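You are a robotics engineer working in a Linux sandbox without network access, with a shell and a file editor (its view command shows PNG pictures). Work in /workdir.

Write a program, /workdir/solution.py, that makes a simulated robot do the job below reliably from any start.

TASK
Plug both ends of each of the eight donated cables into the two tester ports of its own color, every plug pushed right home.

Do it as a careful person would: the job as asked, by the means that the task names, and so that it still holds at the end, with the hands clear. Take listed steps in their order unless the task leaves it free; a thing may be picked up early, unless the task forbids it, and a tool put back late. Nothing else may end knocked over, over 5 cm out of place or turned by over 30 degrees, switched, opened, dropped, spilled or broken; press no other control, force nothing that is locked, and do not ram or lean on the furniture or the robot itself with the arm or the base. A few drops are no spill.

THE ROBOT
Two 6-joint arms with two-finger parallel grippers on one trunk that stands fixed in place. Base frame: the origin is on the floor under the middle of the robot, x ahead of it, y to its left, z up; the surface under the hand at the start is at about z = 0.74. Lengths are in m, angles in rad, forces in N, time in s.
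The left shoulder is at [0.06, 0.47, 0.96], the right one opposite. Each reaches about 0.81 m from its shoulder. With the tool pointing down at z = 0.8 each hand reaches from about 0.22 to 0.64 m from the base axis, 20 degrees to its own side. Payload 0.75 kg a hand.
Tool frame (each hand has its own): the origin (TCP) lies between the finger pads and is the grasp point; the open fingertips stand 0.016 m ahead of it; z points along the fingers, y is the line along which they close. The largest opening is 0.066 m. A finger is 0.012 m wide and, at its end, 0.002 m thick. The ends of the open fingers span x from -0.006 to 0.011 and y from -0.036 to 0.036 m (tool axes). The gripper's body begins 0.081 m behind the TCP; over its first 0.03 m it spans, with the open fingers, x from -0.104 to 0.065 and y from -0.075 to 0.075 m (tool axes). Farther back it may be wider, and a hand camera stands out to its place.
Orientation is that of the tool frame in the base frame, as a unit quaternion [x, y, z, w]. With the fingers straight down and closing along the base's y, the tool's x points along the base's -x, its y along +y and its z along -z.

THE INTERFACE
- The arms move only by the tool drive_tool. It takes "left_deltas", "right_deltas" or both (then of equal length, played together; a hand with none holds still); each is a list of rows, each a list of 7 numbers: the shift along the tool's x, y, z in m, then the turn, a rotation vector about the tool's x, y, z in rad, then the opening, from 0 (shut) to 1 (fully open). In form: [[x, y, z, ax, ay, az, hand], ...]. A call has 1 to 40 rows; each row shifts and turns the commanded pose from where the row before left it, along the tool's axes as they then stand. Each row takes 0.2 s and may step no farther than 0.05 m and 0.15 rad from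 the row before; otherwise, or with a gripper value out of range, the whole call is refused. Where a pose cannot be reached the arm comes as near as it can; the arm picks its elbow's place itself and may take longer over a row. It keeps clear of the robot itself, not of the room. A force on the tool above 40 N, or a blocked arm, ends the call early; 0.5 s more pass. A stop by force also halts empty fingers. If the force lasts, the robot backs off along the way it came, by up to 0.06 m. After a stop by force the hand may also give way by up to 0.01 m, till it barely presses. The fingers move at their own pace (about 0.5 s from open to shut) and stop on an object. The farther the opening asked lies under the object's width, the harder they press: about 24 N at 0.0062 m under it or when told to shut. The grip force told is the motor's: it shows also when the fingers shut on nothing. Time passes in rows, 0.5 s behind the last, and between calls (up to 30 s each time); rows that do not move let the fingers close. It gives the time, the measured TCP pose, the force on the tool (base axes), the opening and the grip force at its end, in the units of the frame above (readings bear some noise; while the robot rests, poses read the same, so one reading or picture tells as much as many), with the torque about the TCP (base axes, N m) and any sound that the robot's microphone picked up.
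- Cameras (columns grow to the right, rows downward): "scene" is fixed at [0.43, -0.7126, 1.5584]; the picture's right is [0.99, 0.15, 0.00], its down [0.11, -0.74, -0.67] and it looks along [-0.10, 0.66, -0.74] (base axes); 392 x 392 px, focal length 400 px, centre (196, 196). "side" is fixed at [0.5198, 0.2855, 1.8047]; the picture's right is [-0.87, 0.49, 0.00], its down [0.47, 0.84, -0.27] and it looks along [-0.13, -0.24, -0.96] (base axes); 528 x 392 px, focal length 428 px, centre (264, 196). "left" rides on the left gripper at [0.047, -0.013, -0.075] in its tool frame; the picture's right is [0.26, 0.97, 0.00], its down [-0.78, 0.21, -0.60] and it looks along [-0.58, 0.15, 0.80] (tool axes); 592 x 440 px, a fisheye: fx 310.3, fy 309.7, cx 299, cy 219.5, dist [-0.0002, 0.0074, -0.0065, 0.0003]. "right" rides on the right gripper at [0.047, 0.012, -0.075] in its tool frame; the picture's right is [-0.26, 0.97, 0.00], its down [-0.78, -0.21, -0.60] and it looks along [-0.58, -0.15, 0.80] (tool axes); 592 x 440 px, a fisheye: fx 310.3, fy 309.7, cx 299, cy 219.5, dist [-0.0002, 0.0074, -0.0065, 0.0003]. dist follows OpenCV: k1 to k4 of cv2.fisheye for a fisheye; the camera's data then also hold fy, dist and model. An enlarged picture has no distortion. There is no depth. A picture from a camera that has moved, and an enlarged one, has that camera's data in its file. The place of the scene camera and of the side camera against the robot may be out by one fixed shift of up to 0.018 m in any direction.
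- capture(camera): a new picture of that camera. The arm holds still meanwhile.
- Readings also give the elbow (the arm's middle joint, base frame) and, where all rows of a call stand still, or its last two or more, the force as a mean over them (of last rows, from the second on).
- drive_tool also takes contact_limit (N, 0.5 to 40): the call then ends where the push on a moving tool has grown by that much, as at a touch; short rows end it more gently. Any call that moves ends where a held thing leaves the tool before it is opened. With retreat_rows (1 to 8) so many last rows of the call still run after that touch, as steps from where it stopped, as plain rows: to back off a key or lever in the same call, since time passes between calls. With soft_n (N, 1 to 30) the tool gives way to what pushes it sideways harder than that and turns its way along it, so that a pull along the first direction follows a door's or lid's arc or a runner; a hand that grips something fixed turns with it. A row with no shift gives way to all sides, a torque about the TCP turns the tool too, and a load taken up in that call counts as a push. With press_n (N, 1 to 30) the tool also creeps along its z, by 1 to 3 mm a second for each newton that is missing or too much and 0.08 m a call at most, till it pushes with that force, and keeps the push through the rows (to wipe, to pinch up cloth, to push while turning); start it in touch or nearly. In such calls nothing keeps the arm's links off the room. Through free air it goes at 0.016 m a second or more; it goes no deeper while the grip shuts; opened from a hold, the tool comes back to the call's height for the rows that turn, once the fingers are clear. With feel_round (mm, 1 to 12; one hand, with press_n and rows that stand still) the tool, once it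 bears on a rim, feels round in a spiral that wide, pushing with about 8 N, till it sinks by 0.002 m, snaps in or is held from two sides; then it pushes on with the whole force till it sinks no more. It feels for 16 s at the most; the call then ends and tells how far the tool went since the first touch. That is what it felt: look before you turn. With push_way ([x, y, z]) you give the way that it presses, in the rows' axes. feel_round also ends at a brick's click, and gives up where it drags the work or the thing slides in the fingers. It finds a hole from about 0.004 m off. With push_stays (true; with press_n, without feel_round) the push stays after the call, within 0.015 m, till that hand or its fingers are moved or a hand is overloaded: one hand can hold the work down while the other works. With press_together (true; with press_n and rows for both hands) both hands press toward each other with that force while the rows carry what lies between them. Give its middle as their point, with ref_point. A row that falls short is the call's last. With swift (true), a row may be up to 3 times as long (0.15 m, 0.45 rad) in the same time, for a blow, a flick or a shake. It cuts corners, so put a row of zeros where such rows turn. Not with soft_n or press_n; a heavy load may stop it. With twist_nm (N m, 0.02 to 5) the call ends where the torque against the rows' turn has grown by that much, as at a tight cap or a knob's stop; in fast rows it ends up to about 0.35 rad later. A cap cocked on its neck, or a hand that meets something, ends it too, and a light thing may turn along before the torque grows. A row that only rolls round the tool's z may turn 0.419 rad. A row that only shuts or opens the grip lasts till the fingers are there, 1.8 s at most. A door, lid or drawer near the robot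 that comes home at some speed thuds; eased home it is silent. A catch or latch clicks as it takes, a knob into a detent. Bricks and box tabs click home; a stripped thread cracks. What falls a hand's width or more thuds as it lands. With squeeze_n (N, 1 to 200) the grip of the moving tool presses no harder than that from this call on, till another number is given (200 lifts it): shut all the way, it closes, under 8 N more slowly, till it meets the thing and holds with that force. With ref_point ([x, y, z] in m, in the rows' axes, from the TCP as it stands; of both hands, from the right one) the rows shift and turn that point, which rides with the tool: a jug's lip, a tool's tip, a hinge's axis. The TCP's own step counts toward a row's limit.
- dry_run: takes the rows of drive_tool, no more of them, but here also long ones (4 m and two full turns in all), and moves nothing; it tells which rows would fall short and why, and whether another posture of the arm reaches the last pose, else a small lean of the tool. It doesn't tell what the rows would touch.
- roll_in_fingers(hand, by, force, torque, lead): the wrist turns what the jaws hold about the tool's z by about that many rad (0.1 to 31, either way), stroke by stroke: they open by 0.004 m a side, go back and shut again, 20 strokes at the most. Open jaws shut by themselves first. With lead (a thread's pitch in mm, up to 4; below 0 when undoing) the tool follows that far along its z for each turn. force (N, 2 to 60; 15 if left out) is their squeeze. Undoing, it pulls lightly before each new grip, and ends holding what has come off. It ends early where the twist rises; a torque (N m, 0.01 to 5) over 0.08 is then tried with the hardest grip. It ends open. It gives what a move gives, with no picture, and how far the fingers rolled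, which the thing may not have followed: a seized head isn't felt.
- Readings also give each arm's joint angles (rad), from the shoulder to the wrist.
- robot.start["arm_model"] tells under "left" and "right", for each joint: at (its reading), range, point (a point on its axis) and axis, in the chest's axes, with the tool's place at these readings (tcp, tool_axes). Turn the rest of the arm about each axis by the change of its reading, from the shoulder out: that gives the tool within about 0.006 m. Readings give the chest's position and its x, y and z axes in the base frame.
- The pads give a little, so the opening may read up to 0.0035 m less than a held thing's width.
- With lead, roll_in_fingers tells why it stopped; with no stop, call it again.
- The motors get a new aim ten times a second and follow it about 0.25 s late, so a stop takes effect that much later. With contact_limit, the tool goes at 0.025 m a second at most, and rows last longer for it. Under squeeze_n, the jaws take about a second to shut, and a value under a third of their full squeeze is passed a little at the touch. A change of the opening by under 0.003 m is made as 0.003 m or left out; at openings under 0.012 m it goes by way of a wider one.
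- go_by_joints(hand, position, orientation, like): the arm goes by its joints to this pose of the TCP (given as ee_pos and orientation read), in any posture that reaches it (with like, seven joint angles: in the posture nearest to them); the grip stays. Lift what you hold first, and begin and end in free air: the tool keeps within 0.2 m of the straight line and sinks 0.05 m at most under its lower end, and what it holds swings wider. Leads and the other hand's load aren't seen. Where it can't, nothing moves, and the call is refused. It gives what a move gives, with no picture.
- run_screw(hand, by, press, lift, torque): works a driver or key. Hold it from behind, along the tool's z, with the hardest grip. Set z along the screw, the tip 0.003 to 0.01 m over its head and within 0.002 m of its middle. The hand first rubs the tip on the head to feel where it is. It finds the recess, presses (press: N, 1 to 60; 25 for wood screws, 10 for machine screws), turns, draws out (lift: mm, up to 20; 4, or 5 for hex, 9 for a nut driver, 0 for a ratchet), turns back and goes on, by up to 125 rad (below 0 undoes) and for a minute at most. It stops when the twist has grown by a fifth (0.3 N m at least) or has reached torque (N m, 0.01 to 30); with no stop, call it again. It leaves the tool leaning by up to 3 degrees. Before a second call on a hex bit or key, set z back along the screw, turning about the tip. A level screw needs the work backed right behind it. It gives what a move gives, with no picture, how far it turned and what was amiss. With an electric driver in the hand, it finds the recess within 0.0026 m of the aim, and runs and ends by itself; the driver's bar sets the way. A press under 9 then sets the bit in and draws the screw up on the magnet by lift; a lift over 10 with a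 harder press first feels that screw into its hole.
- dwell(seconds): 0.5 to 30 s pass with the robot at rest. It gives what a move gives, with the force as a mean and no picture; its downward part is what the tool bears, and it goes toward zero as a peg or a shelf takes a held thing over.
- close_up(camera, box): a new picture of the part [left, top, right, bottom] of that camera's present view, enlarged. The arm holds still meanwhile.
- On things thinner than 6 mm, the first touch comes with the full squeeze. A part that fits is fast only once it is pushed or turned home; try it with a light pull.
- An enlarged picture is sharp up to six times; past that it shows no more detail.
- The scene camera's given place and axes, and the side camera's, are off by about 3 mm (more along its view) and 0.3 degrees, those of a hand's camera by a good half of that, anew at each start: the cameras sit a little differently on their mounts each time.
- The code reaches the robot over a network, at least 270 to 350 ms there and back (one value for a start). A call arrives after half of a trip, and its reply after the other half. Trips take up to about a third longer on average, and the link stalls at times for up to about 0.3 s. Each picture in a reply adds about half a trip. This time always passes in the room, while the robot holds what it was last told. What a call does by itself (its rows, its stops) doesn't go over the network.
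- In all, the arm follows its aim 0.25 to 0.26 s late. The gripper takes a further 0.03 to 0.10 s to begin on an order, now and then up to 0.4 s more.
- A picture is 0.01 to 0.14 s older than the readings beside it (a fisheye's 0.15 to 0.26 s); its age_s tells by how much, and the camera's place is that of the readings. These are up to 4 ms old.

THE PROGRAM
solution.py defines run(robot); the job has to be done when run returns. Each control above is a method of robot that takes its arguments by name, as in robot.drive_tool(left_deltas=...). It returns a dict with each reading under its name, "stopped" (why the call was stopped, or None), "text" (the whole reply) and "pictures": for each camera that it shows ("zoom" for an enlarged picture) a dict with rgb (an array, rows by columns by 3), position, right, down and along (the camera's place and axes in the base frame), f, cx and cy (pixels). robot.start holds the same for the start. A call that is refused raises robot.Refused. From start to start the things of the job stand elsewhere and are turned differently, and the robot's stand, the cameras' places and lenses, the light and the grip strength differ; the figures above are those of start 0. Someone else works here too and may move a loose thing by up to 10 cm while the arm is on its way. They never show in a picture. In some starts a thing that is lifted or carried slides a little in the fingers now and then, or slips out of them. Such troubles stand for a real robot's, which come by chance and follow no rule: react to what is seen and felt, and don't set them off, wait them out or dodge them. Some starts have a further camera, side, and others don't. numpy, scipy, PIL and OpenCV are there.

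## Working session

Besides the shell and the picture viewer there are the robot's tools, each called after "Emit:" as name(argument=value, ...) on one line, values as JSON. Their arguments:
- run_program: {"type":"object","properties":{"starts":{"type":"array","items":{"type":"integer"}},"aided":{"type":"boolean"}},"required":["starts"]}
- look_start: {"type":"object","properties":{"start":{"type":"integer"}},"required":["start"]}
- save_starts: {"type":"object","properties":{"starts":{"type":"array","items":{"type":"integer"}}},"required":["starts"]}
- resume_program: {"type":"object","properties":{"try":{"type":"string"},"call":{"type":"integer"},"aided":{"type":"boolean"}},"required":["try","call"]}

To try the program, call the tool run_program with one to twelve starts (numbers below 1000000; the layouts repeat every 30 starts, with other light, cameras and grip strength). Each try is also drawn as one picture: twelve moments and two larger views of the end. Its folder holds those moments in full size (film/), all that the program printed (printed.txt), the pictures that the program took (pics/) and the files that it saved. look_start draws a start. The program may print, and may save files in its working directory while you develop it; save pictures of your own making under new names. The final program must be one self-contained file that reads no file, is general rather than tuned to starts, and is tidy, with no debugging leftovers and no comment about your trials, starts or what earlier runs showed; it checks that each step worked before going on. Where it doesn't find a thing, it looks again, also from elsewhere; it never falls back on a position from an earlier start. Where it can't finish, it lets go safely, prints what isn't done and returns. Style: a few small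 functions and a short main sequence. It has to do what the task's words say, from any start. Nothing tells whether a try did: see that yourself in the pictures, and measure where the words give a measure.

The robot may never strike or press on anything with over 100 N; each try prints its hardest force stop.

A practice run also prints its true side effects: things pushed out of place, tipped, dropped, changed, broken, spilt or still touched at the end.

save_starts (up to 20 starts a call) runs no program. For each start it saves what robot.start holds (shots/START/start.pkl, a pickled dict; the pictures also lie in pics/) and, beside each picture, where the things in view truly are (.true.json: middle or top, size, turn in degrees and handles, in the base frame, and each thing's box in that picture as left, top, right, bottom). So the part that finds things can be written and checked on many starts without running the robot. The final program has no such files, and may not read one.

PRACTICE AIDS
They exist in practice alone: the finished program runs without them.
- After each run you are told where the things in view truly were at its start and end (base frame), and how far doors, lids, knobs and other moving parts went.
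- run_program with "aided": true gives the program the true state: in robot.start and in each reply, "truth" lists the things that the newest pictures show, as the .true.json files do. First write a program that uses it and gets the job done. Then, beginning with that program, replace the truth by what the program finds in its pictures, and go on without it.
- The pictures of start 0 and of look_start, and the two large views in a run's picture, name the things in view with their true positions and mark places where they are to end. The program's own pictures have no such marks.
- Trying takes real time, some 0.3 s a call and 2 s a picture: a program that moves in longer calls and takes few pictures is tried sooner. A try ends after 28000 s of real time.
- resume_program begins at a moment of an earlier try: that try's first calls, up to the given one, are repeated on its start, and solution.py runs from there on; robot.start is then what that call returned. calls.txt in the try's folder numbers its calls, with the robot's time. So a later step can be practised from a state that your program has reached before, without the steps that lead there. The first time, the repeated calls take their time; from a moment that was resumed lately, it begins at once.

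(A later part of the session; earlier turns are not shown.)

```bash
cd /workdir && cat src/a_base.py src/d_hand.py
```

```text
"""Plug both ends of eight cables into the tester ports of their own colour.

All work is done in the tester's frame: origin on the table under the middle of the port face,
x into the tester, y to the left, z up. Each hand camera finds its own pose from the printed face,
which corrects the arm's readings.
"""
from collections import Counter, namedtuple
from itertools import chain

import cv2
import numpy as np
from scipy import ndimage
from scipy.spatial.transform import Rotation

COLOURS = ("red", "blue", "yellow", "green", "orange", "white", "purple", "pink")
HUES = (1, 222, 46, 133, 21, None, 267, 333)
WHITE, PINK, DARK, GREY = 5, 7, 8, 9

TABLE_Z, TABLE_EDGE = 0.74, -0.3
FACE_HALF_LENGTH, FACE_BOTTOM, FACE_TOP = 0.378, 0.0012, 0.1088
PANEL_PITCH, PORT_OFFSET, PORT_Z = 0.09, 0.0225, 0.0515
PANEL_HALF, BEZEL_HALF = (0.0421, 0.01826), (0.0127, 0.0096)


# ---------------------------------------------------------------- geometry

def pose(position=(0, 0, 0), rotation=np.eye(3)):
    out = np.eye(4)
    out[:3, :3], out[:3, 3] = rotation, position
    return out


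def turn(axis, angle):
    return Rotation.from_euler(axis, angle).as_matrix()


def twist(six):
    return pose(six[:3], Rotation.from_rotvec(six[3:6]).as_matrix())


def untwist(matrix):
    return np.r_[matrix[:3, 3], Rotation.from_matrix(matrix[:3, :3]).as_rotvec()]


def inverse(matrix):
    return pose(-matrix[:3, 3] @ matrix[:3, :3], matrix[:3, :3].T)


def between(one, other, share):
    """The pose that lies this share of the straight way from one to the other."""
    spin = untwist(inverse(one) @ other)[3:]
    return pose(one[:3, 3] + share * (other - one)[:3, 3], one[:3, :3] @ Rotation.from_rotvec(share * spin).as_matrix())


def carry(matrix, points):
    return np.asarray(points) @ matrix[:3, :3].T + matrix[:3, 3]


def unit(vectors):
    return vectors / np.maximum(np.linalg.norm(vectors, axis=-1, keepdims=True), 1e-12)


def distance(one, other):
    return np.linalg.norm(one[:3, 3] - other[:3, 3])


def panel_y(colour):
    return (3.5 - colour) * PANEL_PITCH


def slopes(function, x):
    at = function(x)
    return at, np.transpose([(function(x + 1e-6 * e) - at) / 1e-6 for e in np.eye(len(x))])


def robust_fit(residuals, prior, scale, x, rounds=5):
    """Gauss-Newton from x with a Cauchy loss and a prior covariance about zero; gives the result and its covariance."""
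    stiffness = np.linalg.inv(prior)
    for _ in range(rounds):
        r, jac = slopes(residuals, x)
        weight = 1 / (scale ** 2 + r ** 2)
        normal = jac.T @ (jac * weight[:, None]) + stiffness
        x = x - np.linalg.solve(normal, jac.T @ (weight * r) + stiffness @ x)
    return x, np.linalg.inv(normal)


def spread(*sigmas):
    return np.diag(np.hstack(sigmas) ** 2)


# ---------------------------------------------------------------- pictures

class View:
    """A colour-balanced picture with its lens and its pose."""

    def __init__(self, picture, gains=None):
        axes = np.array([picture["right"], picture["down"], picture["along"]], float).T
        self.read = pose(picture["position"], Rotation.from_matrix(axes).as_matrix())
        self.pose = self.read
        self.focal = np.array([picture["f"], picture.get("fy", picture["f"])], float)
        self.centre = np.array([picture["cx"], picture["cy"]]) - 0.5
        self.dist = np.array(picture["dist"]) if picture.get("model") == "fisheye" else None
        raw = np.asarray(picture["rgb"], np.float32) / 255
        self.gains = grey_gains(raw) if gains is None else gains
        self.rgb = np.minimum(raw * self.gains, np.float32(self.gains.min()))
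        self.size = np.array(raw.shape[1::-1])

    def bend(self, angle):
        return 1 + sum(k * angle ** (2 * i + 2) for i, k in enumerate(self.dist))

    def project(self, points, at=None):
        at = self.pose if at is None else at
        d = (np.asarray(points) - at[:3, 3]) @ at[:3, :3]
        if self.dist is None:
            return d[..., :2] / np.maximum(d[..., 2:], 1e-4) * self.focal + self.centre
        radius = np.maximum(np.hypot(d[..., 0], d[..., 1]), 1e-9)
        angle = np.minimum(np.arctan2(radius, d[..., 2]), 1.5)
        return d[..., :2] * (angle * self.bend(angle) / radius)[..., None] * self.focal + self.centre

    def hit(self, pixels, height):
        """Where the rays through these pixels meet the level plane at this height."""
        flat = (np.asarray(pixels, float) - self.centre) / self.focal
        if self.dist is not None:
            radius = np.maximum(np.linalg.norm(flat, axis=-1, keepdims=True), 1e-9)
            flat = flat * np.tan(radius / self.bend(radius)) / radius
        rays = np.concatenate([flat, np.ones_like(flat[..., :1])], -1) @ self.pose[:3, :3].T
        return self.pose[:3, 3] + rays * (height - self.pose[2, 3]) / rays[..., 2:]

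    def inside(self, pixels, margin=2):
        return np.all((pixels >= margin) & (pixels <= self.size - 1 - margin), axis=-1)

    def sample(self, pixels, image=None, how=cv2.INTER_LINEAR):
        pixels = np.asarray(pixels, np.float32)
        return cv2.remap(self.rgb if image is None else image, pixels[..., 0], pixels[..., 1], how)


def grey_gains(rgb):
    top, low = rgb.max(2), rgb.min(2)
    grey = rgb[(low > 0.7 * top) & (top > 0.3) & (top < 0.93)]
    if len(grey) < 500:
        return np.ones(3, np.float32)
    tint = np.median(grey / grey.mean(1, keepdims=True), axis=0)
    return (1 / tint).astype(np.float32)


def classify(rgb):
    """Gives each pixel a cable colour, DARK or GREY. White is left to the caller: it depends on the surroundings."""
    hue, saturation, value = np.moveaxis(cv2.cvtColor(np.ascontiguousarray(rgb), cv2.COLOR_RGB2HSV), -1, 0)
    labels = np.where(value < 0.3, DARK, GREY).astype(np.uint8)
    vivid = saturation * value > 0.09
    for colour, (below, above, least) in {0: (12, 9, 0.45), 1: (20, 17, 0.35), 2: (11, 18, 0.42), 3: (25, 22, 0.3),
                                          4: (10, 12, 0.52), 6: (20, 22, 0.3), 7: (25, 14, 0.17)}.items():
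        off = (hue - HUES[colour] + 180) % 360 - 180
        labels[vivid & (off > -below) & (off < above) & (saturation > least)] = colour
    return labels


def find_steps(signal, width):
    """Strength and sub-sample place of each falling step along the rows of signal."""
    kernel = np.r_[np.ones(width), 0, -np.ones(width)] / width
    drop = ndimage.correlate1d(signal, kernel, axis=1, mode="nearest")
    before, after = np.roll(drop, 1, 1), np.roll(drop, -1, 1)
    peak = (drop >= before) & (drop > after)
    peak[:, :width + 1] = peak[:, -width - 1:] = False
    shift = 0.5 * (before - after) / np.minimum(before + after - 2 * drop, -1e-6)
    return np.where(peak, drop, 0), np.arange(signal.shape[1]) + np.clip(shift, -0.5, 0.5)


# ---------------------------------------------------------------- the arms

FULL_OPENING, TRAVEL_Z = 0.066, 0.1
FINGERS_DOWN = np.diag([-1.0, 1.0, -1.0])
FORWARD, UP = np.array([1.0, 0, 0]), np.array([0, 0, 1.0])
READY = np.array([0.3, 0.2, 1.4, 0, 1.2, 0.3])
STIFFNESS = np.array([80, 230, 220, 60, 60, 20.0])
FRICTION = np.array([0.005, 0.013, 0.009, 0.004, 0.004, 0.004])
SAG = np.array([0, -0.006, 0, 0, 0, 0])
RUN_UP = np.array([0.016, 0.044, 0.028, 0.016, 0.016, 0.016])
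PAD = np.array([0.003, 0, 0.0135])
FINGER_TIPS = np.array([(x, y, 0.0175) for x in (0.001, 0.008) for y in (-0.012, 0.012)])
FINGER_POINTS = np.array([(0.001 - 0.027 * t, y * (0.016 + 0.019 * t), 0.0175 - 0.072 * t)
                          for t in np.linspace(0.15, 1, 9) for y in (-1, 1)])
BODY_POINTS = np.array([(x, y, z) for x in np.linspace(-0.104, 0.065, 18) for y in (-0.075, 0, 0.075) for z in (-0.081, -0.11, -0.14)])
GUARD_POINTS = np.array([(0.068 * t * k, y * (0.047 + 0.033 * min(1, 1.3 * t)) * (1 - 0.75 * k * t), 0.015 - 0.096 * t - back)
                         for t in np.linspace(0, 1, 7) for y in (-1, 1) for k in (0, 1) for back in (0, 0.02)]
                        + [(0.04, 0, -0.14)])
STAND_FRONT, STAND_TOP = 0.181, 0.843


class Setback(Exception):
    """A step didn't work out; the hand lets go and the job goes on from a fresh look."""


class Mirage(Setback):
    """What was taken for a plug from afar isn't there."""


class Jam(Setback):
    """The fingers didn't get down beside a plug."""


def tool_pose(position, yaw=0.0, tilt=0.0):
    """The fingers point down, leaning forward by tilt, with the camera behind them."""
    return pose(position, turn("z", yaw) @ turn("y", -tilt) @ FINGERS_DOWN)


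def shifted(where, shift):
    return pose(shift) @ where


def at_height(where, height):
    return shifted(where, UP * (height - where[2, 3]))


def is_clear(tool):
    """Whether the hand keeps off the tester and the table, and its body off the plugs that are in."""
    x, y, z = carry(tool, np.vstack([FINGER_POINTS, BODY_POINTS])).T
    blocked = (x > -0.003) & (z < FACE_TOP + 0.003)
    blocked[len(FINGER_POINTS):] |= ((x > -0.045) & (z < PORT_Z + 0.014))[len(FINGER_POINTS):]
    return z.min() > 0.004 and not np.any(blocked & (abs(y) < FACE_HALF_LENGTH + 0.01))


def is_off_stand(read):
    """Whether the robot lets the hand come to this pose (base frame), so near to its own stand."""
    x, _, z = carry(read, GUARD_POINTS).T
    return not np.any((x < STAND_FRONT) & (z < STAND_TOP))


def is_upright(angles):
    """Whether the wrist is bent its usual way."""
    return angles[4] > 0.18 and abs(angles[3]) < (1.1 if angles[2] > 2.2 else 1.7)


class Hand:
    """One arm, its camera and the plug that it holds.

    Poses are in the tester's frame, but for read and aim, which are the robot's own, and held, which is in the tool's.
    """

    def __init__(self, robot, side, filled):
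        self.robot, self.side, self.filled, self.chain = robot, side, filled, Chain(robot.start, side)
        self.sign = 1 if side == "left" else -1
        self.snapped = self.parked = False
        self.plug = self.held = None
        self.bias, self.efforts = 0.0003, {}
        self.take(robot.start)
        self.aim, self.opening = self.read, FULL_OPENING
        self.view, self.seen_from = View(robot.start["pictures"][side]), self.angles
        locate_tester(self.view)
        self.calibration = Calibration(self.chain, self.view)
        self.calibration.learn(self.view, self.angles)

    def take(self, reply):
        self.reply = reply
        self.read = pose(reply[self.side + "_ee_pos"], Rotation.from_quat(reply[self.side + "_orientation"]).as_matrix())
        self.angles = self.chain.solve(self.read, np.array(reply[self.side + "_joint angles"])[self.chain.used])[0]
        self.width, self.wrench = reply[self.side + "_width"], np.r_[reply[self.side + "_force"], reply[self.side + "_torque"]]
        self.snapped |= any(line.startswith("heard") and "snap" in line for line in reply["text"].splitlines())

    @property
    def pose(self):
        return self.calibration.tool(self.angles)

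    def angles_for(self, target, near=None):
        return self.calibration.angles(target, self.angles if near is None else near)[0]

    def effort(self, tool):
        """How hard a pose is to work in: chiefly the joints' friction as a force at the tool."""
        if not is_clear(tool):
            return np.inf
        angles, miss = self.calibration.angles(tool, READY)
        read, jac = self.chain.forward(angles)
        if miss > 1e-4 or not is_upright(angles) or not is_off_stand(read) or angles[2] > 2.8 or abs(angles[5]) > 2.9:
            return np.inf
        levers = np.linalg.norm(np.linalg.pinv(jac)[:, :3], axis=1)
        return levers @ (STIFFNESS * FRICTION) + 30 * max(0, 0.45 - angles[4])

    def drive(self, steps, **options):
        """Gives the reason if the move was stopped."""
        self.parked = False
        for first in range(0, len(steps), 40):
            rows = [[float(v) for v in (*step, self.opening / FULL_OPENING)] for step in steps[first:first + 40]]
            self.take(self.robot.drive_tool(**{self.side + "_deltas": rows}, **options))
            for row in rows:
                self.aim = self.aim @ twist(row)
            if self.reply["stopped"] or "out of reach" in self.reply["text"]:
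                self.aim = self.read
                break
        return self.reply["stopped"]

    def command(self, *postures, stride=0.025, rest=1, **options):
        """Sends the tool along straight lines through the poses of these joint angles."""
        now, steps = self.aim, []
        for angles in postures:
            target = self.chain.forward(angles)[0]
            count = int(max(distance(now, target) / stride, np.linalg.norm(untwist(inverse(now) @ target)[3:]) / 0.1)) + 1
            line = [between(now, target, share) for share in np.linspace(0, 1, count + 1)]
            steps += [untwist(inverse(one) @ other) for one, other in zip(line, line[1:])]
            now = target
        return self.drive(steps + [np.zeros(6)] * rest, **options)

    def follow(self, *postures, **options):
        if self.command(*postures, **options):
            raise Setback(self.reply["stopped"])

    def path(self, start, target):
        """Postures that lead straight to target. Where the wrist would flip over on the way, it turns evenly instead."""
        goal = self.angles_for(target, start)
        if abs(goal - start).max() > 0.5:
            goal = min((self.calibration.angles(target, near) for near in (READY, start)),
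                       key=lambda solved: (solved[1] > 1e-4, not is_upright(solved[0])))[0]
        shares = np.linspace(0, 1, int(abs(goal - start)[3:].max() / 0.25) + 2)[1:-1]
        line = [(between(self.calibration.tool(start), target, share), start + share * (goal - start)) for share in shares]
        straight = [(self.angles_for(tool, even), even) for tool, even in line]
        if all(is_upright(angles) and abs(angles - even).max() < 0.5 for angles, even in straight):
            return [goal]
        print("   even path", np.round(start, 2), np.round(goal, 2))  #DEV
        return [self.angles_for(pose(tool[:3, 3], self.calibration.tool(even)[:3, :3]), even) for tool, even in line] + [goal]

    def move(self, *targets, **options):
        """Goes through these poses to within some millimetres, leading each joint by its usual friction."""
        postures = [self.angles]
        for target in targets:
            postures += self.path(postures[-1], target)
        self.follow(*(angles + SAG + FRICTION * np.clip((angles - last) / 0.004, -1, 1)
                      for last, angles in zip(postures, postures[1:])), **options)
        if self.misses(targets[-1]) > 0.008:  #DEV
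            print("   missed by %.0f" % (1000 * self.misses(targets[-1])), LOG["calls"], self.reply["text"].split("time_s")[0][:300])  #DEV
        if self.misses(targets[-1]) > 0.025:
            raise Setback("the arm fell short")

    def bring(self, *places, stride=0.015):
        """Takes the held plug through these poses."""
        self.move(*(place @ inverse(self.held) for place in places), stride=stride)

    def straighten(self, target):
        """Goes to target by the joints, into the usual posture."""
        angles = self.angles_for(target, READY)
        tool, like = self.chain.forward(angles)[0], np.zeros(7)
        like[self.chain.used] = angles
        self.take(self.robot.go_by_joints(hand=self.side, position=tool[:3, 3].tolist(), like=like.tolist(),
                                          orientation=Rotation.from_matrix(tool[:3, :3]).as_quat().tolist()))
        self.aim = tool
        self.travel(target)

    def travel(self, target):
        """Goes to target over everything that lies or hangs in front of the tester.

        What it misses by in free air shows how the robot's commanded pose has drifted from aim.
        """
        self.move(*(at_height(end, TRAVEL_Z) for end in (self.pose, target) if end[2, 3] < TRAVEL_Z - 0.02), target)
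        drift = self.angles - self.angles_for(target)
        self.aim = self.chain.forward(self.chain.solve(self.aim, self.angles)[0] + 0.4 * drift)[0]

    def misses(self, target):
        return np.linalg.norm(untwist(inverse(target) @ self.pose) * (1, 1, 1, 0.04, 0.04, 0.04))

    def arrive(self, target, way, tolerance, tries=4):
        """Comes to target along way, again and again, till the joints' friction is made up for.

        Gives the joint lead that does so.
        """
        goal = self.angles_for(target)
        signs = np.sign(self.angles_for(shifted(target, 0.003 * way), goal) - goal)
        lead, run_up = SAG + FRICTION * signs, RUN_UP * signs
        for _ in range(tries):
            self.follow(goal + lead - run_up, goal + lead, stride=0.01, soft_n=30)
            lead = lead + goal - self.angles
            if self.misses(target) < tolerance:
                break
        return lead

    def grip(self, opening):
        self.opening = opening
        self.drive([np.zeros(6)] * 3)

    def look(self):
        self.view, self.seen_from = View(self.robot.capture(camera=self.side)["pictures"][self.side]), self.angles
        self.calibration.learn(self.view, self.angles)
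        return self.view

    def look_at(self, point, half):
        """An enlarged picture of what lies within half (m) of the point."""
        view = self.view
        camera = self.pose @ inverse(self.calibration.tool(self.seen_from)) @ view.pose
        size = min(half * view.focal[0] / np.linalg.norm(point - camera[:3, 3]), 200)
        centre = np.clip(view.project(point, camera), size, view.size - size)
        box = [int(v) for v in np.r_[centre - size, centre + size]]
        zoom = View(self.robot.close_up(camera=self.side, box=box)["pictures"]["zoom"], view.gains)
        zoom.pose = self.calibration.camera(zoom, self.angles)
        return zoom
```

```bash
cd /workdir && cat src/f_act.py
```

```text
# ---------------------------------------------------------------- seeing a plug closely

RESTING = [0.005, 0.005, 1e-4, 1e-4, 1e-4, 0.15]
LOOSE = [0.005, 0.005, 0.003, 0.3, 0.15, 0.15]
JUST_TAKEN = [0.001, 0.001, 0.0004, 0.003, 0.01, 0.003]
FIRM = [0.0005, 0.0003, 0.0005, 0.003, 0.1, 0.003]
SLID = [0.003, 0.001, 0.0015, 0.003, 0.1, 0.003]
LEVEL_IN_PORT = [0.004, 0.0004, 0.0004, 0.001, 0.005, 0.05]
ASKEW_IN_PORT = [0.004, 0.0004, 0.0004, 0.03, 0.1, 0.1]
FINE = (0.003, 0.0015, 0.001)


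def best(fits):
    return max(fits, key=lambda fit: fit[1])


def identify(zoom, plug):
    """The kind and pose of a plug that fit the picture best, and how well; lying flat is preferred."""
    fits = []
    for kind in dict.fromkeys(PORT_KINDS[plug.colour]):
        trials = [(0, RESTING, 0.06)] + [(roll, LOOSE, 0) for roll in ((0,) if kind.round else (0, -0.7, 0.7, 1.57))]
        for roll, slack, bonus in trials:
            height = max(abs(np.sin(roll)) * kind.width, np.cos(roll) * kind.height) / 2
            start = pose([*plug.where[:2, 3], height], turn("z", heading(plug.where)) @ turn("x", roll))
            where, share = fit_plug([zoom], plug.colour, kind, start, slack, (0.005, *FINE))
            fits.append((Plug(plug.colour, kind, where), share + bonus))
    print("  fits", np.round([f[1] for f in fits], 2))  #DEV
    return best(fits)


def points_backward(zoom, plug):
    """Whether the cable shows at the end that was taken for the tip."""
    axis = np.outer([1, -1], np.linspace(0.022, 0.027, 8))[..., None] * FORWARD
    front, rear = colour_signal(zoom.sample(zoom.project(carry(plug.where, axis))), plug.colour).mean(1)
    return front > 1.2 * max(rear, 0.04)


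def inspect(hand, plug):
    """Looks at a plug from just above it; gives it as it truly lies and what else lies around it."""
    hovers = [(shifted(tool_pose(plug.where[:3, 3], heading(plug.where) * share, tilt) @ pose([0, 0, -0.08]),
                       UP * 0.08 * (1 - np.cos(tilt))), 10 * (1 - share) + 8 * abs(tilt - 0.25))
              for share in (1, 0.5, 0) for tilt in ALL_TILTS]
    hover, ease = best((hover, -hand.effort(hover) - cost) for hover, cost in hovers)
    if ease == -np.inf:
        raise Setback("the plug is out of reach")
    hand.opening = 0.05
    hand.travel(hover)
    table = TableMap(hand.look())
    near = [where for _, where in spot_plugs(table, plug.colour) if distance(where, plug.where) < 0.02]
    zoom = hand.look_at(plug.where[:3, 3], 0.036)
    seen, share = identify(zoom, plug)
    if share < 0.8 and near:
        seen, share = best([(seen, share), identify(zoom, plug._replace(where=near[0]))])
    if points_backward(zoom, seen):
        seen, share = identify(zoom, seen._replace(where=seen.where @ pose(rotation=turn("z", np.pi))))
    print("  inspect", seen.kind.name, fmt(seen.where), "share %.2f" % share)  #DEV
    draw(seen.kind, seen.where)  #DEV
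    if share < 0.45:
        raise Mirage(plug)
    for part in (body_points(seen.kind), SLEEVE):
        table.erase(hand.view, carry(seen.where, part))
    return seen._replace(where=top_up(seen.where, seen.kind)), table


def measure(hand, slack):
    """Finds where the held plug sits between the fingers now; it may have slid or swung there."""
    expected = hand.pose @ hand.held
    zoom = hand.look_at(expected[:3, 3], 0.03)

    def fit(start, slack):
        return fit_plug([zoom], hand.plug.colour, hand.plug.kind, start, slack, FINE, "ends")

    where, share = fit(expected, slack)
    if share < 0.25 or distance(where, expected) > 0.002:
        where, share = best([(where, share + 0.02)] + [fit(expected @ twist([x, 0, 0, 0, pitch, 0]), SLID)
                                                       for x in (0, -0.004, 0.004, -0.008, 0.008) for pitch in (0, -0.25, 0.25)])
    draw(hand.plug.kind, expected, where)  #DEV
    print("  measure", fmt(inverse(expected) @ where), "share %.2f" % share)  #DEV
    if share < 0.19:
        raise Setback("the plug doesn't show in the fingers")
    hand.held = inverse(hand.pose) @ where


def fit_in_port(views, port, slack, droops=(0,)):
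    """The pose of the plug that sticks in a port, and the share of its outline that shows it."""
    kind = port_kind(port)
    return best(fit_plug(views, port.colour, kind, seated(port, depth, 0, yaw, droop), slack, FINE, "rear", HALF_BODY + kind.tip - depth)
                for depth in np.arange(kind.tip, -0.004, -0.003) for yaw in (0, -0.12, 0.12, -0.25, 0.25) for droop in droops)


def view_panel(hand, colour):
    hand.opening = FULL_OPENING
    hand.travel(min((tool_pose([-0.1, panel_y(colour), 0.14], 0, tilt) for tilt in TILTS[1:]), key=lambda tool: hand.effort(tool) // 35))
    hand.look()
    return hand.look_at(np.array([-0.02, panel_y(colour), PORT_Z]), 0.05)


# ---------------------------------------------------------------- moving a plug

LIFT, PAD_GIVE = 0.018, 0.0011


def pick(hand, plug, table, tilt, skew, along):
    """Brings the open fingers down on either side of a plug, clear of its neighbours, and shuts them."""
    left, right = np.clip((finger_gaps(table, plug, along) - 0.0025) / 2, 0.0015, 0.0045)
    where = skewed(plug.where, skew)
    tool = grip_pose(where @ pose([0, (left - right) / 2, 0]), tilt, along)
    hand.opening = 2 * half_width(plug.kind, along) / np.cos(skew) + 0.012 * np.tan(skew) + left + right
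    hand.move(shifted(tool @ pose([0, 0, -0.028]), 0.03 * UP), tool @ pose([0, 0, -0.028]))
    lead = hand.arrive(tool @ pose([0, 0, -0.019]), tool[:3, 2], 0.0008, 3)
    hand.command(hand.angles_for(tool) + lead, stride=0.005, soft_n=30, contact_limit=15)
    print("  at grip", fmt(inverse(tool) @ hand.pose), hand.reply["stopped"])  #DEV
    if hand.misses(tool) > 0.007:
        raise Jam(plug)
    hand.grip(0.0)
    print("  width %.1f of %.1f" % (1000 * hand.width, 1000 * plug.kind.width), "along", 1000 * along, "gaps", 1000 * finger_gaps(table, plug, along))  #DEV
    if hand.width < 0.002:
        raise Setback("the fingers missed the plug")
    held = inverse(hand.pose) @ where
    hand.plug = plug
    hand.held = pose(held[:3, 3] * (1, 0, 1), FINGERS_DOWN @ turn("y", -np.arctan2(-held[2, 0], -held[0, 0])))


def route(hand, goal, shut_lanes, hop=0.0):
    """Poses that take the held plug low over the table to goal, passing plugged cables at their far end.

    On a long last stretch it rises to the height hop, so as not to shove loose cables ahead of it.
    """
    start = hand.pose @ hand.held
    way = [at_height(start, max(start[2, 3] + 0.008, goal[2, 3]))]
    if any(in_lane(np.linspace(start[:3, 3], goal[:3, 3], 30), colour).any() for colour in shut_lanes):
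        x = min(start[0, 3], LOOP_X + 0.02)
        height = max(way[0][2, 3], 0.045 if x > LOOP_X - 0.01 else 0)
        way = [at_height(start, height), pose([x, start[1, 3], height], start[:3, :3]), pose([x, goal[1, 3], height], goal[:3, :3])]
    if hop and distance(way[-1], goal) > 0.07:
        way += [at_height(between(way[-1], goal, share), hop) for share in (0.3, 0.95)]
    return way + [goal]


def let_go(hand):
    hand.plug = None
    hand.grip(min(max(hand.width + 0.009, 0.018), FULL_OPENING))
    back = hand.pose @ pose([0, 0, -0.02])
    hand.move(back, at_height(back, max(TRAVEL_Z, back[2, 3] + 0.02)))


def lay(hand, place, shut_lanes):
    """Sets the held plug down; a flat one that was taken standing on its edge is tipped over."""
    kind = hand.plug.kind
    if not kind.round and abs(hand.width + PAD_GIVE - kind.height) < 0.0006:
        place = min((shifted(place, 0.01 * UP) @ pose(rotation=turn("x", roll)) for roll in (0.85, -0.85, 0)),
                    key=lambda place: hand.effort(place @ inverse(hand.held)) // 80)
    lowest = carry(place @ inverse(hand.held), FINGER_TIPS)[:, 2].min()
    hand.bring(*route(hand, shifted(place, UP * LIFT), shut_lanes), shifted(place, UP * max(0.0005, 0.002 - lowest)))
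    let_go(hand)


# ---------------------------------------------------------------- plugging in

STEP, ENTERED, MOST_FORCE, SHOVE_FORCE = 0.002, 0.003, 28, 35
AIMS = np.array([(0, 0, 0), (0, 0.0006, -0.0008), (0, -0.0006, 0.0008), (0, 0.0006, 0.0008), (0, -0.0006, -0.0008)])
WIGGLES = np.array([(0, 3, 0), (0, -3, 0), (0, 4.5, 0), (0, -4.5, 0), (0, 0, 5), (0, 0, -5), (0, 3, 0), (0, -3, 0)])


def tip_offset(hand, port):
    return tip_of(hand.pose @ hand.held, port)


def axis_of(hand, port, roll, aside):
    """The tool's pose as a function of the held plug's depth in the port."""
    return lambda depth: shifted(seated(port, depth, roll), aside) @ inverse(hand.held)


def strain(hand, force):
    """How far the joints have to be led for the tool to push with this force."""
    return hand.read[:3, :3] @ hand.pose[:3, :3].T @ force @ hand.chain.forward(hand.angles)[1][:3] / STIFFNESS


def approach(hand, port, roll, aside):
    """Lines the tip up just before the mouth; gives the joint lead that keeps it moving straight."""
    axis = axis_of(hand, port, roll, aside)
    hand.move(axis(-0.02))
    hand.look()
    for _ in range(3):
        lead = hand.arrive(axis(-0.008), FORWARD, 0.0005, 2)
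        for depth in (-0.005, -0.003, -0.0015):
            goal = hand.angles_for(axis(depth))
            hand.follow(goal + lead, stride=0.003, soft_n=30)
            lead = lead + 0.5 * (goal - hand.angles)
        print("   near", np.round(1000 * (tip_offset(hand, port) - aside), 1))  #DEV
        if np.linalg.norm((tip_offset(hand, port) - aside)[1:]) < 0.0007:
            break
    return lead


def push(hand, port, roll, aside, lead, first_force=8, overshoot=0.002):
    """Pushes straight in, by short steps and with growing force, till the plug snaps home, sticks or slips.

    A tip that sticks at the mouth is wiggled.
    """
    axis, force, trim, wiggles = axis_of(hand, port, roll, aside), 0.0, np.zeros(6), 0
    offset, sideways = tip_offset(hand, port) - aside, np.zeros(3)
    trace = ""  #DEV
    for _ in range(50):
        depth = offset[0]
        trim = 0.8 * trim + 0.3 * (hand.angles_for(axis(depth)) - hand.angles)
        if hand.command(hand.angles_for(axis(depth + STEP)) + lead + trim + strain(hand, force * FORWARD + sideways), stride=0.003, soft_n=30):
            print("  push" + trace, "SNAP" if hand.snapped else "no", "STOPPED", hand.reply["stopped"])  #DEV
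            return
        offset = tip_offset(hand, port) - aside
        trace += " %.1f,%.1f,%.1f@%d/%d%s" % (*(1000 * tip_offset(hand, port)), force, np.linalg.norm(hand.wrench[:3]), "w" * bool(sideways.any()))  #DEV
        limit = min(first_force + 6000 * max(offset[0] - 0.0015, 0), MOST_FORCE) if offset[0] > -0.0015 else 4
        stuck = force >= limit and offset[0] - depth < 0.0004
        if (hand.snapped or offset[0] > port_kind(port).tip + overshoot or abs(offset[1:]).max() > 0.004
                or np.linalg.norm(hand.wrench[:3]) > 37 or (stuck and (abs(offset[0]) > ENTERED or wiggles == len(WIGGLES)))):
            break
        sideways, wiggles = (WIGGLES[wiggles], wiggles + 1) if stuck else (np.zeros(3), wiggles)
        force = np.clip(force + 1500 * (0.0015 - offset[0] + depth), 0, limit) * (force > 0 or offset[0] > -0.001 or offset[0] - depth < 0.0002)
    print("  push" + trace, "SNAP" if hand.snapped else "no")  #DEV
    here = hand.angles_for(axis(offset[0]))
    hand.command(here + lead - FRICTION * np.sign(hand.angles_for(axis(offset[0] + STEP)) - here) + trim, stride=0.003, soft_n=30)


def insert(hand, port, roll, shut_lanes):
    """Brings the held plug to its port, pushes it in as far as it goes and lets go."""
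    if abs(hand.width + PAD_GIVE - hand.plug.kind.width) > 0.0008:
        raise Setback("the fingers don't hold the plug by its sides")
    measure(hand, JUST_TAKEN)
    low = at_height(seated(port, -0.025 if hand.held[2, 0] < 0.5 else -0.045), 0.021)
    hand.bring(*route(hand, low, shut_lanes, 0.055))
    for aim in AIMS:
        hand.look()
        measure(hand, FIRM)
        if hand.effort(seated(port, None, roll) @ inverse(hand.held)) > 60:
            raise Setback("the plug has swung in the fingers")
        hand.snapped, aside = False, aim + (0, hand.bias, 0)
        push(hand, port, roll, aside, approach(hand, port, roll, aside))
        if hand.snapped:
            hand.bias += 0.35 * (np.clip(tip_offset(hand, port)[1], -0.001, 0.0013) - hand.bias)
        if hand.snapped or tip_offset(hand, port)[0] > ENTERED:
            return let_go(hand)
        hand.bring(seated(port, -0.015, roll), low, stride=0.006)
    raise Setback("the plug won't go in")


def hold_sleeve(tilt):
    return hold(tilt, ON_SLEEVE) @ pose([0.002, 0, 0.006])


def shove(hand, port, axis, lead):
    """One brisk push of bounded force, for a plug that a slow one doesn't move."""
    goal = hand.angles_for(axis(tip_offset(hand, port)[0] + 0.004)) + lead + strain(hand, SHOVE_FORCE * FORWARD)
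    stopped = hand.command(goal, stride=0.03, rest=2)
    print("  shove", np.round(1000 * tip_offset(hand, port), 1), np.round(hand.wrench[:3]), "SNAP" if hand.snapped else "no", stopped)  #DEV
    if not stopped:
        hand.follow(hand.angles + SAG, stride=0.01, soft_n=30)


def press_home(hand, port, zoom):
    """Straightens a plug that is part of the way in and pushes it from behind its shoulder, where the fingers can't slip."""
    (effort, roll), tilt = min(zip(port_efforts(hand, port, hold_sleeve), TILTS))
    if effort == np.inf:
        raise Setback("the port is out of reach")
    where = fit_in_port([zoom], port, LEVEL_IN_PORT)[0]
    hand.opening = 0.05
    hand.travel(at_height(seated(port, tip_of(where, port)[0] - 0.03, roll) @ hold_sleeve(tilt), TRAVEL_Z))
    hand.look()
    where, share = fit_in_port([zoom, hand.look_at(where[:3, 3], 0.035)], port, ASKEW_IN_PORT, (0, 0.15))
    draw(port_kind(port), where)  #DEV
    print("  askew", fmt(inverse(seated(port)) @ where), np.round(1000 * tip_of(where, port), 1), "share %.2f" % share)  #DEV
    straight = seated(port, tip_of(where, port)[0], roll)
    tool = shifted(straight, carry(where, ON_SLEEVE * FORWARD) - carry(straight, ON_SLEEVE * FORWARD)) @ hold_sleeve(tilt)
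    hand.opening, behind = 0.024, shifted(tool, -0.008 * FORWARD)
    hand.move(at_height(behind, TRAVEL_Z), behind)
    lead = hand.arrive(tool, FORWARD, 0.0008, 3)
    hand.grip(0.0)
    print("  press width %.1f" % (1000 * hand.width), "tilt %d" % np.degrees(tilt), fmt(inverse(tool) @ hand.pose))  #DEV
    hand.held, hand.snapped = inverse(hold_sleeve(tilt)), False
    if 0.002 < hand.width < 0.0095:
        hand.follow(hand.angles_for(straight @ hold_sleeve(tilt)) + lead, stride=0.003, soft_n=30)
        aside = np.array([0, hand.bias, 0])
        push(hand, port, roll, aside, lead, MOST_FORCE, 0.01)
        if not hand.snapped and tip_of(where, port)[0] < port_kind(port).tip - 0.002:
            shove(hand, port, axis_of(hand, port, roll, aside), lead)
    let_go(hand)
```

```bash
cd /workdir && cat src/g_job.py src/y_dev.py
```

```text
# ---------------------------------------------------------------- the job

PORTS = [port for colour in range(8) for port in ports_of(colour)]
ORDER = (0, 1, 2, 7, 6, 3, 5, 4)


class Bench:
    """The two hands, the state of the ports and what was last seen on the table."""

    def __init__(self, robot):
        self.filled, self.snapped, self.pressed, self.home, self.begun = set(), set(), set(), set(), set()
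        self.plugs, self.mirages, self.jams, self.tables = [], [], [], []
        self.hands = [Hand(robot, side, self.filled) for side in ("left", "right")]

    def use(self, hand):
        for other in self.hands:
            if other is not hand and not other.parked:
                other.travel(self.parking(other))
                other.parked = True
        return hand

    def parking(self, hand):
        return tool_pose([-0.2, self.middle() + 0.33 * hand.sign, 0.25])

    def hand_near(self, y):
        return self.hands[int(y < self.middle())]

    def middle(self):
        """Where the robot's middle plane meets the tester."""
        return np.mean([carry(hand.calibration.origin(), [0.4, 0, TABLE_Z])[1] for hand in self.hands])

    def shut_lanes(self, but=None):
        return {port.colour for port in self.filled} - {but}

    def open_ports(self, colour):
        return [port for port in ports_of(colour) if port not in self.filled]

    def loose(self, colour):
        return [plug for plug in self.plugs if plug.colour == colour]


def calibrate(bench):
    """Each hand looks at the tester from several places, which shows how its arm's readings are off."""
    for hand in bench.hands:
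        bench.use(hand)
        for x, y, z, yaw in ((-0.25, 0.3, 0.2, 0), (-0.25, 0.18, 0.18, 0.26), (-0.25, 0.05, 0.18, -0.17),
                             (-0.13, 0.1, 0.11, 0.17), (-0.12, 0.28, 0.1, -0.17)):
            hand.travel(tool_pose([x, bench.middle() + hand.sign * y, z], hand.sign * yaw, 0.3))
            hand.look()


def overlaps(plug, others):
    """Whether one of the others, of the same colour, takes up the same place."""
    return any(other.colour == plug.colour and np.all(abs(inverse(other.where) @ plug.where)[:2, 3] < (0.024, 0.011))
               for other in others)


def survey(bench, colour):
    """Finds the loose plugs around a colour's ports, looking farther afield till that colour's are all seen."""
    bench.tables, sightings = [], []
    lane = np.clip(panel_y(colour), -0.28, 0.28)
    for count, (x, aside) in enumerate(((-0.25, 0), (-0.15, 0), (-0.2, 0.12), (-0.2, -0.12), (-0.2, 0.3), (-0.2, -0.3))):
        y = np.clip(lane + aside, -0.38, 0.38)
        hand = bench.use(bench.hand_near(y))
        hand.opening = FULL_OPENING
        hand.travel(min((tool_pose([x, y, 0.19], 0, tilt) for tilt in ALL_TILTS[3:7]), key=lambda tool: hand.effort(tool) // 35))
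        bench.tables.append(TableMap(hand.look()))
        sightings += [(score, Plug(c, PORT_KINDS[c][0], where)) for c in range(8) if bench.open_ports(c)
                      for score, where in spot_plugs(bench.tables[-1], c) if abs(where[1, 3] - y) < 0.25]
        bench.plugs = []
        for score, plug in sorted(sightings, key=lambda sighting: -sighting[0]):
            if (score > (0.9 if count < 3 else 0.8) and len(bench.loose(plug.colour)) < len(bench.open_ports(plug.colour))
                    and not overlaps(plug, bench.plugs + bench.mirages)):
                bench.plugs.append(plug)
        if count and len(bench.loose(colour)) == len(bench.open_ports(colour)):
            break
    print(" survey", count + 1, *["%s(%d %d %d)" % (COLOURS[p.colour][:3], *(1000 * p.where[:2, 3]), np.degrees(heading(p.where))) for p in sorted(bench.plugs, key=lambda p: p.colour) if abs(p.where[1, 3] - lane) < 0.2])  #DEV


def free_places(bench, plug, wish, shut_lanes):
    """Places where a plug can be laid down, the best first."""
    points = np.mgrid[BACK_X - 0.01:-0.09:0.01, -0.42:0.421:0.01].reshape(2, -1).T
    cost = np.linalg.norm(points - wish, axis=1)
    for table in bench.tables:
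        others = cv2.blur((table.things & (table.labels != plug.colour)).astype(np.float32), (33, 45))
        cost += 0.3 * table.read(others, points) / len(bench.tables)
    for colour in shut_lanes:
        cost[np.any([in_lane(points + margin, colour) for margin in ((0.02, 0), (0, 0.012), (0, -0.012))], axis=0)] = np.inf
    for other in bench.plugs:
        if not overlaps(other, [plug]):
            cost[np.all(abs(points - other.where[:2, 3]) < (0.055, 0.033), axis=1)] = np.inf
    return [pose([*points[i], plug.kind.height / 2]) for i in np.argsort(cost)[:150] if cost[i] < np.inf]


def inserter(bench, where, port, lenience=0):
    """The hand that can take a plug from there and push it into the port with ease, if there is one."""
    hand, ease = best((hand, -plan_insertion(hand, where, port)[0]) for hand in bench.hands)
    easiest = min(min(hand.efforts[port])[0] for hand in bench.hands)
    return hand if -ease < (1.2 + 0.3 * lenience) * max(31, easiest + 3) else None


def end_for_end(plug):
    """Whether a plug points back at the robot, and the half turn by which it is then taken."""
    backward = abs(heading(plug.where)) > 2.1
    return backward, pose(rotation=turn("z", np.pi * backward))


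def relocate(bench, plug, wish, shut_lanes, port=None):
    """Lays a plug down near the wished place; with a port, where it can be taken to that port from.

    One that points back at the robot is only turned part of the way.
    """
    hand = bench.use(min(bench.hands, key=lambda hand: plan_handling(hand, plug.where @ end_for_end(plug)[1])[0]
                         + min(plan_handling(hand, pose([*wish, 0.006]))[0], 45)))
    plug, table = inspect(hand, plug)
    backward, flip = end_for_end(plug)
    along = 0 if backward else plan_grip(table, plug, overlaps(plug, bench.jams))
    if not backward and plan_handling(hand, plug.where, None, along)[0] == HARDEST:
        along = ON_SLEEVE
    places = free_places(bench, plug, wish, shut_lanes)
    handy = (place for place in places[:40] if port is None or all(
        inserter(bench, place @ twist([-0.012, 0, 0, 0, 0, yaw]), port) for yaw in (-0.2, 0.2)))
    turned = [place @ twist([0, 0, 0, 0, 0, share * heading(plug.where)]) @ flip for share in (0.5, 0.7) for place in places[:40:2]]
    plug = plug._replace(where=plug.where @ flip)
    if plan_handling(hand, plug.where, None, along)[0] == HARDEST:
        raise Setback("the plug is out of reach")
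    for place in turned if backward else chain(handy, places, turned):
        if min(hand.effort(grip_pose(place, tilt)) for tilt in ALL_TILTS[1::2]) < 40:
            effort, tilt, skew = plan_handling(hand, plug.where, place, along)
            if effort < HARDEST:
                print("  to", fmt(place)[[0, 1, 5]], hand.side, "tilt %d skew %d" % (np.degrees(tilt), np.degrees(skew)))  #DEV
                pick(hand, plug, table, tilt, skew, along)
                return lay(hand, place, bench.shut_lanes(plug.colour))
    raise Setback("there is no place to lay the plug")


def retreat(bench, plug):
    """The place behind the lanes where a plug can go without running into its twin, which follows along its own cable."""
    wish = np.array([BACK_X, plug.where[1, 3]])
    for twin in bench.loose(plug.colour):
        now, then = carry(inverse(twin.where), [plug.where[:3, 3], [*wish, 0]])[:, 1]
        if twin is not plug and abs(heading(twin.where)) < 0.9:
            wish[1] += np.sign(now) * np.clip(0.04 - np.sign(now) * then, 0, 0.06)
    return wish


def plug_in(bench, plug, port, tried):
    """Takes a plug to its port, or first to where a hand can do that."""
    hand, along = inserter(bench, plug.where, port, tried[port]), ON_BODY
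    if hand:
        plug, table = inspect(bench.use(hand), plug)
        port = port if plug.kind == port_kind(port) else Port(port.colour, -port.side)
        along = plan_grip(table, plug, overlaps(plug, bench.jams))
    if not hand or not inserter(bench, plug.where, port, tried[port] + 0.2) or along == ON_SLEEVE:
        tried[port] += 1
        return relocate(bench, plug, (-0.14, port_pose(port)[1, 3]), bench.shut_lanes(plug.colour), port)
    effort, tilt, roll = plan_insertion(hand, plug.where, port)
    print("  insert", port, hand.side, "effort %.0f tilt %d roll %d" % (effort, np.degrees(tilt), np.degrees(roll)))  #DEV
    if port in bench.filled or effort == np.inf:
        raise Setback("the plug can't be taken to its port")
    pick(hand, plug, table, tilt, 0, along)
    insert(hand, port, roll, bench.shut_lanes(plug.colour))
    bench.filled.add(port)
    if hand.snapped:
        bench.snapped.add(port)


def first_side(bench, colour):
    """The side (1 is left) to plug in first: the one that leads on the way to the lane, unless that hems its twin in."""
    mine, shut = bench.loose(colour), bench.shut_lanes()
    side = 1 if panel_y(colour) > np.mean([plug.where[1, 3] for plug in mine]) else -1
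    twin = min(mine, key=lambda plug: side * plug.where[1, 3])
    return -side if colour + side in shut and colour - side not in shut and twin.where[0, 3] > LOOP_X else side


def obstacles(bench, colour):
    """The other cables' plugs that would be swept along or buried by this one; once it is half in, those near its ports."""
    mine, others = bench.loose(colour), [plug for plug in bench.plugs if plug.colour != colour]
    if colour in bench.shut_lanes():
        return [other for other in others if in_lane(other.where[:3, 3], colour) and other.where[0, 3] > -0.12]
    return [other for other in others if in_lane(other.where[:3, 3], colour) or any(sweeps(plug, other) for plug in mine)]


def can_wait_for(bench, colour, other):
    """Whether this cable's plugs get to their ports without crossing the other's lane."""
    side = np.sign(other - colour)
    return other not in bench.begun and colour not in bench.shut_lanes() and all(
        side * (plug.where[1, 3] - panel_y(other)) > LANE_HALF for plug in bench.loose(colour))


def next_step(bench, colour, tried):
    """Does the one thing that this cable needs next: makes room for it, or plugs one end in."""
    survey(bench, colour)
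    if not bench.loose(colour):
        raise Setback("the plug can't be found")
    side, in_the_way = first_side(bench, colour), obstacles(bench, colour)
    mine = sorted(bench.loose(colour), key=lambda plug: -side * plug.where[1, 3])
    port = max(bench.open_ports(colour), key=lambda port: side * port.side)
    for other in in_the_way:
        if len(mine) == 2 and can_wait_for(bench, colour, other.colour):
            print(" wait for", COLOURS[other.colour])  #DEV
            return plug_cable(bench, other.colour)
    if in_the_way and tried["clearing"] < 6:
        tried["clearing"] += 1
        plug = max(in_the_way, key=lambda plug: plug.where[0, 3] - 2 * abs(retreat(bench, plug)[1] - plug.where[1, 3]))
        print(" clear", COLOURS[plug.colour])  #DEV
        return relocate(bench, plug, retreat(bench, plug), bench.shut_lanes() | {colour})
    x, gap = mine[-1].where[0, 3], side * (port_pose(port)[1, 3] - mine[-1].where[1, 3])
    if len(mine) == 2 and gap < (0.11 if x > -0.09 else 0.025) and tried["spreading"] < 3:
        tried["spreading"] += 1
        print(" spread")  #DEV
        room = 0.05 if colour + side in bench.shut_lanes() else max(gap, 0.08)
        return relocate(bench, mine[1], (min(x, -0.125), port_pose(port)[1, 3] - side * room), bench.shut_lanes(colour))
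    plug_in(bench, mine[0], port, tried)


def review(bench, colour):
    """Sees which of a colour's ports have a plug and which of those are right home; gives the picture."""
    zoom = view_panel(bench.use(bench.hand_near(panel_y(colour))), colour)
    for port in ports_of(colour):
        where, share = fit_in_port([zoom], port, LEVEL_IN_PORT)
        print("  port", port.side, fmt(inverse(seated(port)) @ where), "share %.2f" % share)  #DEV
        short = port_kind(port).tip - tip_of(where, port)[0] if share > 0.14 else np.inf
        for record in (bench.filled, bench.home) + (bench.snapped, bench.pressed) * bool(short > 0.0025):
            record.discard(port)
        if short < np.inf:
            bench.filled.add(port)
        if port in bench.snapped or (port in bench.pressed and short < 0.0015 and abs(heading(where)) < 0.06):
            bench.home.add(port)
    return zoom


def finish(bench, port, zoom):
    """Presses a plug home that is only part of the way in."""
    hand = bench.use(min(bench.hands, key=lambda hand: min(hand.efforts[port])))
    press_home(hand, port, zoom)
    (bench.snapped if hand.snapped else bench.pressed).add(port)


def put_down(bench, hand, choosy):
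    """Draws the held plug back from the tester and lays it at a free place, or else right there."""
    x = hand.pose[0, 3]
    hand.move(shifted(hand.pose, FORWARD * (np.clip(x, TABLE_EDGE + 0.04, -0.08) - x)), stride=0.01)
    where, shut_lanes = hand.pose @ hand.held, bench.shut_lanes(hand.plug.colour)
    places = free_places(bench, hand.plug, (-0.14, where[1, 3]), shut_lanes)[::3] if choosy else []
    lay(hand, next((place for place in places if hand.effort(place @ inverse(hand.held)) < 60), at_height(where, 0.007)), shut_lanes)


def recover(bench):
    """Sets down whatever a hand still holds and takes the hands up out of the way."""
    for hand in bench.hands:
        for attempt in range(4):
            try:
                if hand.plug and hand.width > 0.002 and attempt < 2:
                    put_down(bench, hand, attempt == 0)
                if attempt < 3 and (hand.pose[2, 3] < TRAVEL_Z - 0.02 or not hand.opening):
                    let_go(hand)
                if attempt > 1 or hand.angles[4] < 0 or abs(hand.angles[3]) > 1.7 or distance(hand.aim, hand.read) > 0.025:
                    hand.straighten(bench.parking(hand))
                break
            except (Setback, hand.robot.Refused) as reason:
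                print("  recover", reason)  #DEV


def survives(bench, step, *arguments):
    """Does a step; if that goes wrong, it frees the hands and tells so."""
    try:
        step(bench, *arguments)
        bench.jams = []
    except Mirage as mirage:
        print("  MIRAGE")  #DEV
        bench.mirages.append(mirage.args[0])
    except (Setback, bench.hands[0].robot.Refused) as reason:
        print("  SETBACK", "the fingers met something" if isinstance(reason, Jam) else reason)  #DEV
        bench.jams = [reason.args[0]] if isinstance(reason, Jam) and not bench.jams else []
        recover(bench)
        return False
    return True


def advance(bench, colour, tried, unsure):
    """Checks on a cable's ports where that is due, and does what is needed next."""
    print(COLOURS[colour], "t=%d" % max(h.reply["time_s"] for h in bench.hands), mark(bench))  #DEV
    if unsure or not bench.open_ports(colour) or bench.filled.intersection(ports_of(colour)) - bench.snapped - bench.home:
        zoom = review(bench, colour)
        for port in ports_of(colour):
            if port in bench.filled - bench.home and tried["pressing", port] < 3:
                tried["pressing", port] += 1
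                return finish(bench, port, zoom)
    if bench.open_ports(colour):
        return next_step(bench, colour, tried)
    tried["all"] = 1


def plug_cable(bench, colour):
    """Works on one cable till both its plugs are seen to be home or too much has gone wrong.

    Tells whether there was nothing to do.
    """
    tried, unsure, bench.mirages = Counter(), colour in bench.shut_lanes(), []
    bench.begun.add(colour)
    for step in range(18):
        unsure = not survives(bench, advance, colour, tried, unsure)
        tried["setbacks"] += unsure
        if tried["all"] or tried["setbacks"] > 3:
            return step == 0
    return False


def run(robot):
    """Fills the ports from both ends of the tester toward its middle, then goes over them again till all are home."""
    bench = Bench(robot)
    survives(bench, calibrate)
    for hand in bench.hands:
        hand.efforts = {port: port_efforts(hand, port) for port in PORTS}
    for _ in range(LOG.get("rounds", 3)):
        bench.begun = set()
        if all([plug_cable(bench, colour) for colour in LOG.get("order", ORDER) if colour not in bench.begun]):
            break
    survives(bench, Bench.use, None)
    for port in PORTS:
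        if port not in bench.home:
            print(f"Not done: the {COLOURS[port.colour]} plug in the {'left' if port.side > 0 else 'right'} port isn't home.")


# DEV
import pickle, time
np.set_printoptions(precision=2, suppress=True, linewidth=200)
LOG = {"pics": {}, "calls": 0, "t0": time.time()}


def fmt(T):
    return np.round(np.r_[T[:3, 3] * 1000, np.degrees(Rotation.from_matrix(T[:3, :3]).as_euler("xyz"))], 1)


def mark(bench):
    robots = [h.robot for h in bench.hands]
    for h in bench.hands:
        h.robot = None
    tables, bench.tables = bench.tables, []
    views = [h.view for h in bench.hands]
    import copy
    for h in bench.hands:
        h.view = copy.copy(h.view); h.view.rgb = None; h.reply = {k: v for k, v in h.reply.items() if k != "pictures"}
    state = pickle.dumps(bench)
    for h, v in zip(bench.hands, views):
        h.view = v
    bench.tables = tables
    for h, r in zip(bench.hands, robots):
        h.robot = r
    import zlib
    open("state_%d.z" % LOG["calls"], "wb").write(zlib.compress(state, 1))
    pickle.dump(LOG, open("log.pkl", "wb"))
    return "call %d real %d" % (LOG["calls"], time.time() - LOG["t0"])


class Counted:
    def __init__(self, robot):
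        self.robot, self.start, self.Refused = robot, robot.start, robot.Refused

    def __getattr__(self, name):
        def call(**kw):
            LOG["calls"] += 1
            return getattr(self.robot, name)(**kw)
        return call


def logged(method):
    def wrapped(hand, *args):
        view = method(hand, *args)
        LOG["pics"][LOG["calls"]] = dict(pose=view.pose, tool=hand.pose, gains=view.gains, side=hand.side, kind=method.__name__, args=args)
        return view
    return wrapped


def draw(kind, *wheres):
    LOG["pics"][max(LOG["pics"])]["draw"] = [(kind, w, c) for w, c in zip(wheres[::-1], ((0, 255, 255), (255, 0, 255)))]


_drive = Hand.drive


def drive(hand, steps, **options):
    before = hand.angles
    out = _drive(hand, steps, **options)
    LOG.setdefault("drives", []).append(dict(call=LOG["calls"], side=hand.side, before=before, aim=hand.chain.solve(hand.aim, hand.angles)[0],
        angles=hand.angles, wrench=hand.wrench, held=hand.held, plug=hand.plug, snapped=hand.snapped, options=options, rows=len(steps), t=hand.reply["time_s"], real=time.time(), pose=hand.pose, width=hand.width, stopped=out))
    return out


Hand.drive = drive
Hand.look, Hand.look_at = logged(Hand.look), logged(Hand.look_at)
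_run = run


def run(robot):
    try:
        _run(Counted(robot))
    finally:
        print("cpu %d" % time.process_time())
        print((" " * 100 + "\n") * 40)
        pickle.dump(LOG, open("log.pkl", "wb"))


def resume(robot):
    """DEV: goes on from a saved state."""
    import zlib, io, sys
    class U(pickle.Unpickler):
        def find_class(self, module, name):
            return super().find_class(__name__ if module.startswith("core") else module, name)
    robot = Counted(robot)
    bench = U(io.BytesIO(zlib.decompress(open(LOG["resume"], "rb").read()))).load()
    LOG["calls"] = int(LOG["resume"].split("_")[-1][:-2])
    bench.jams = []
    bench.begun = getattr(bench, "begun", set()) - set(LOG["order"])
    for hand in bench.hands:
        hand.robot, hand.filled = robot, bench.filled
        if not hasattr(hand, "efforts"):
            hand.efforts = {port: port_efforts(hand, port) for port in PORTS}
    try:
        for colour in LOG["order"]:
            if colour not in bench.begun or LOG.get("again"):
                plug_cable(bench, colour)
        survives(bench, Bench.use, None)
        for port in PORTS:
            if port not in bench.home and port.colour in LOG["order"]:
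                print(f"Not done: the {COLOURS[port.colour]} plug in the {'left' if port.side > 0 else 'right'} port isn't home.")
    finally:
        print("cpu %d" % time.process_time())
        print((" " * 100 + "\n") * 40)
        pickle.dump(LOG, open("log.pkl", "wb"))
```

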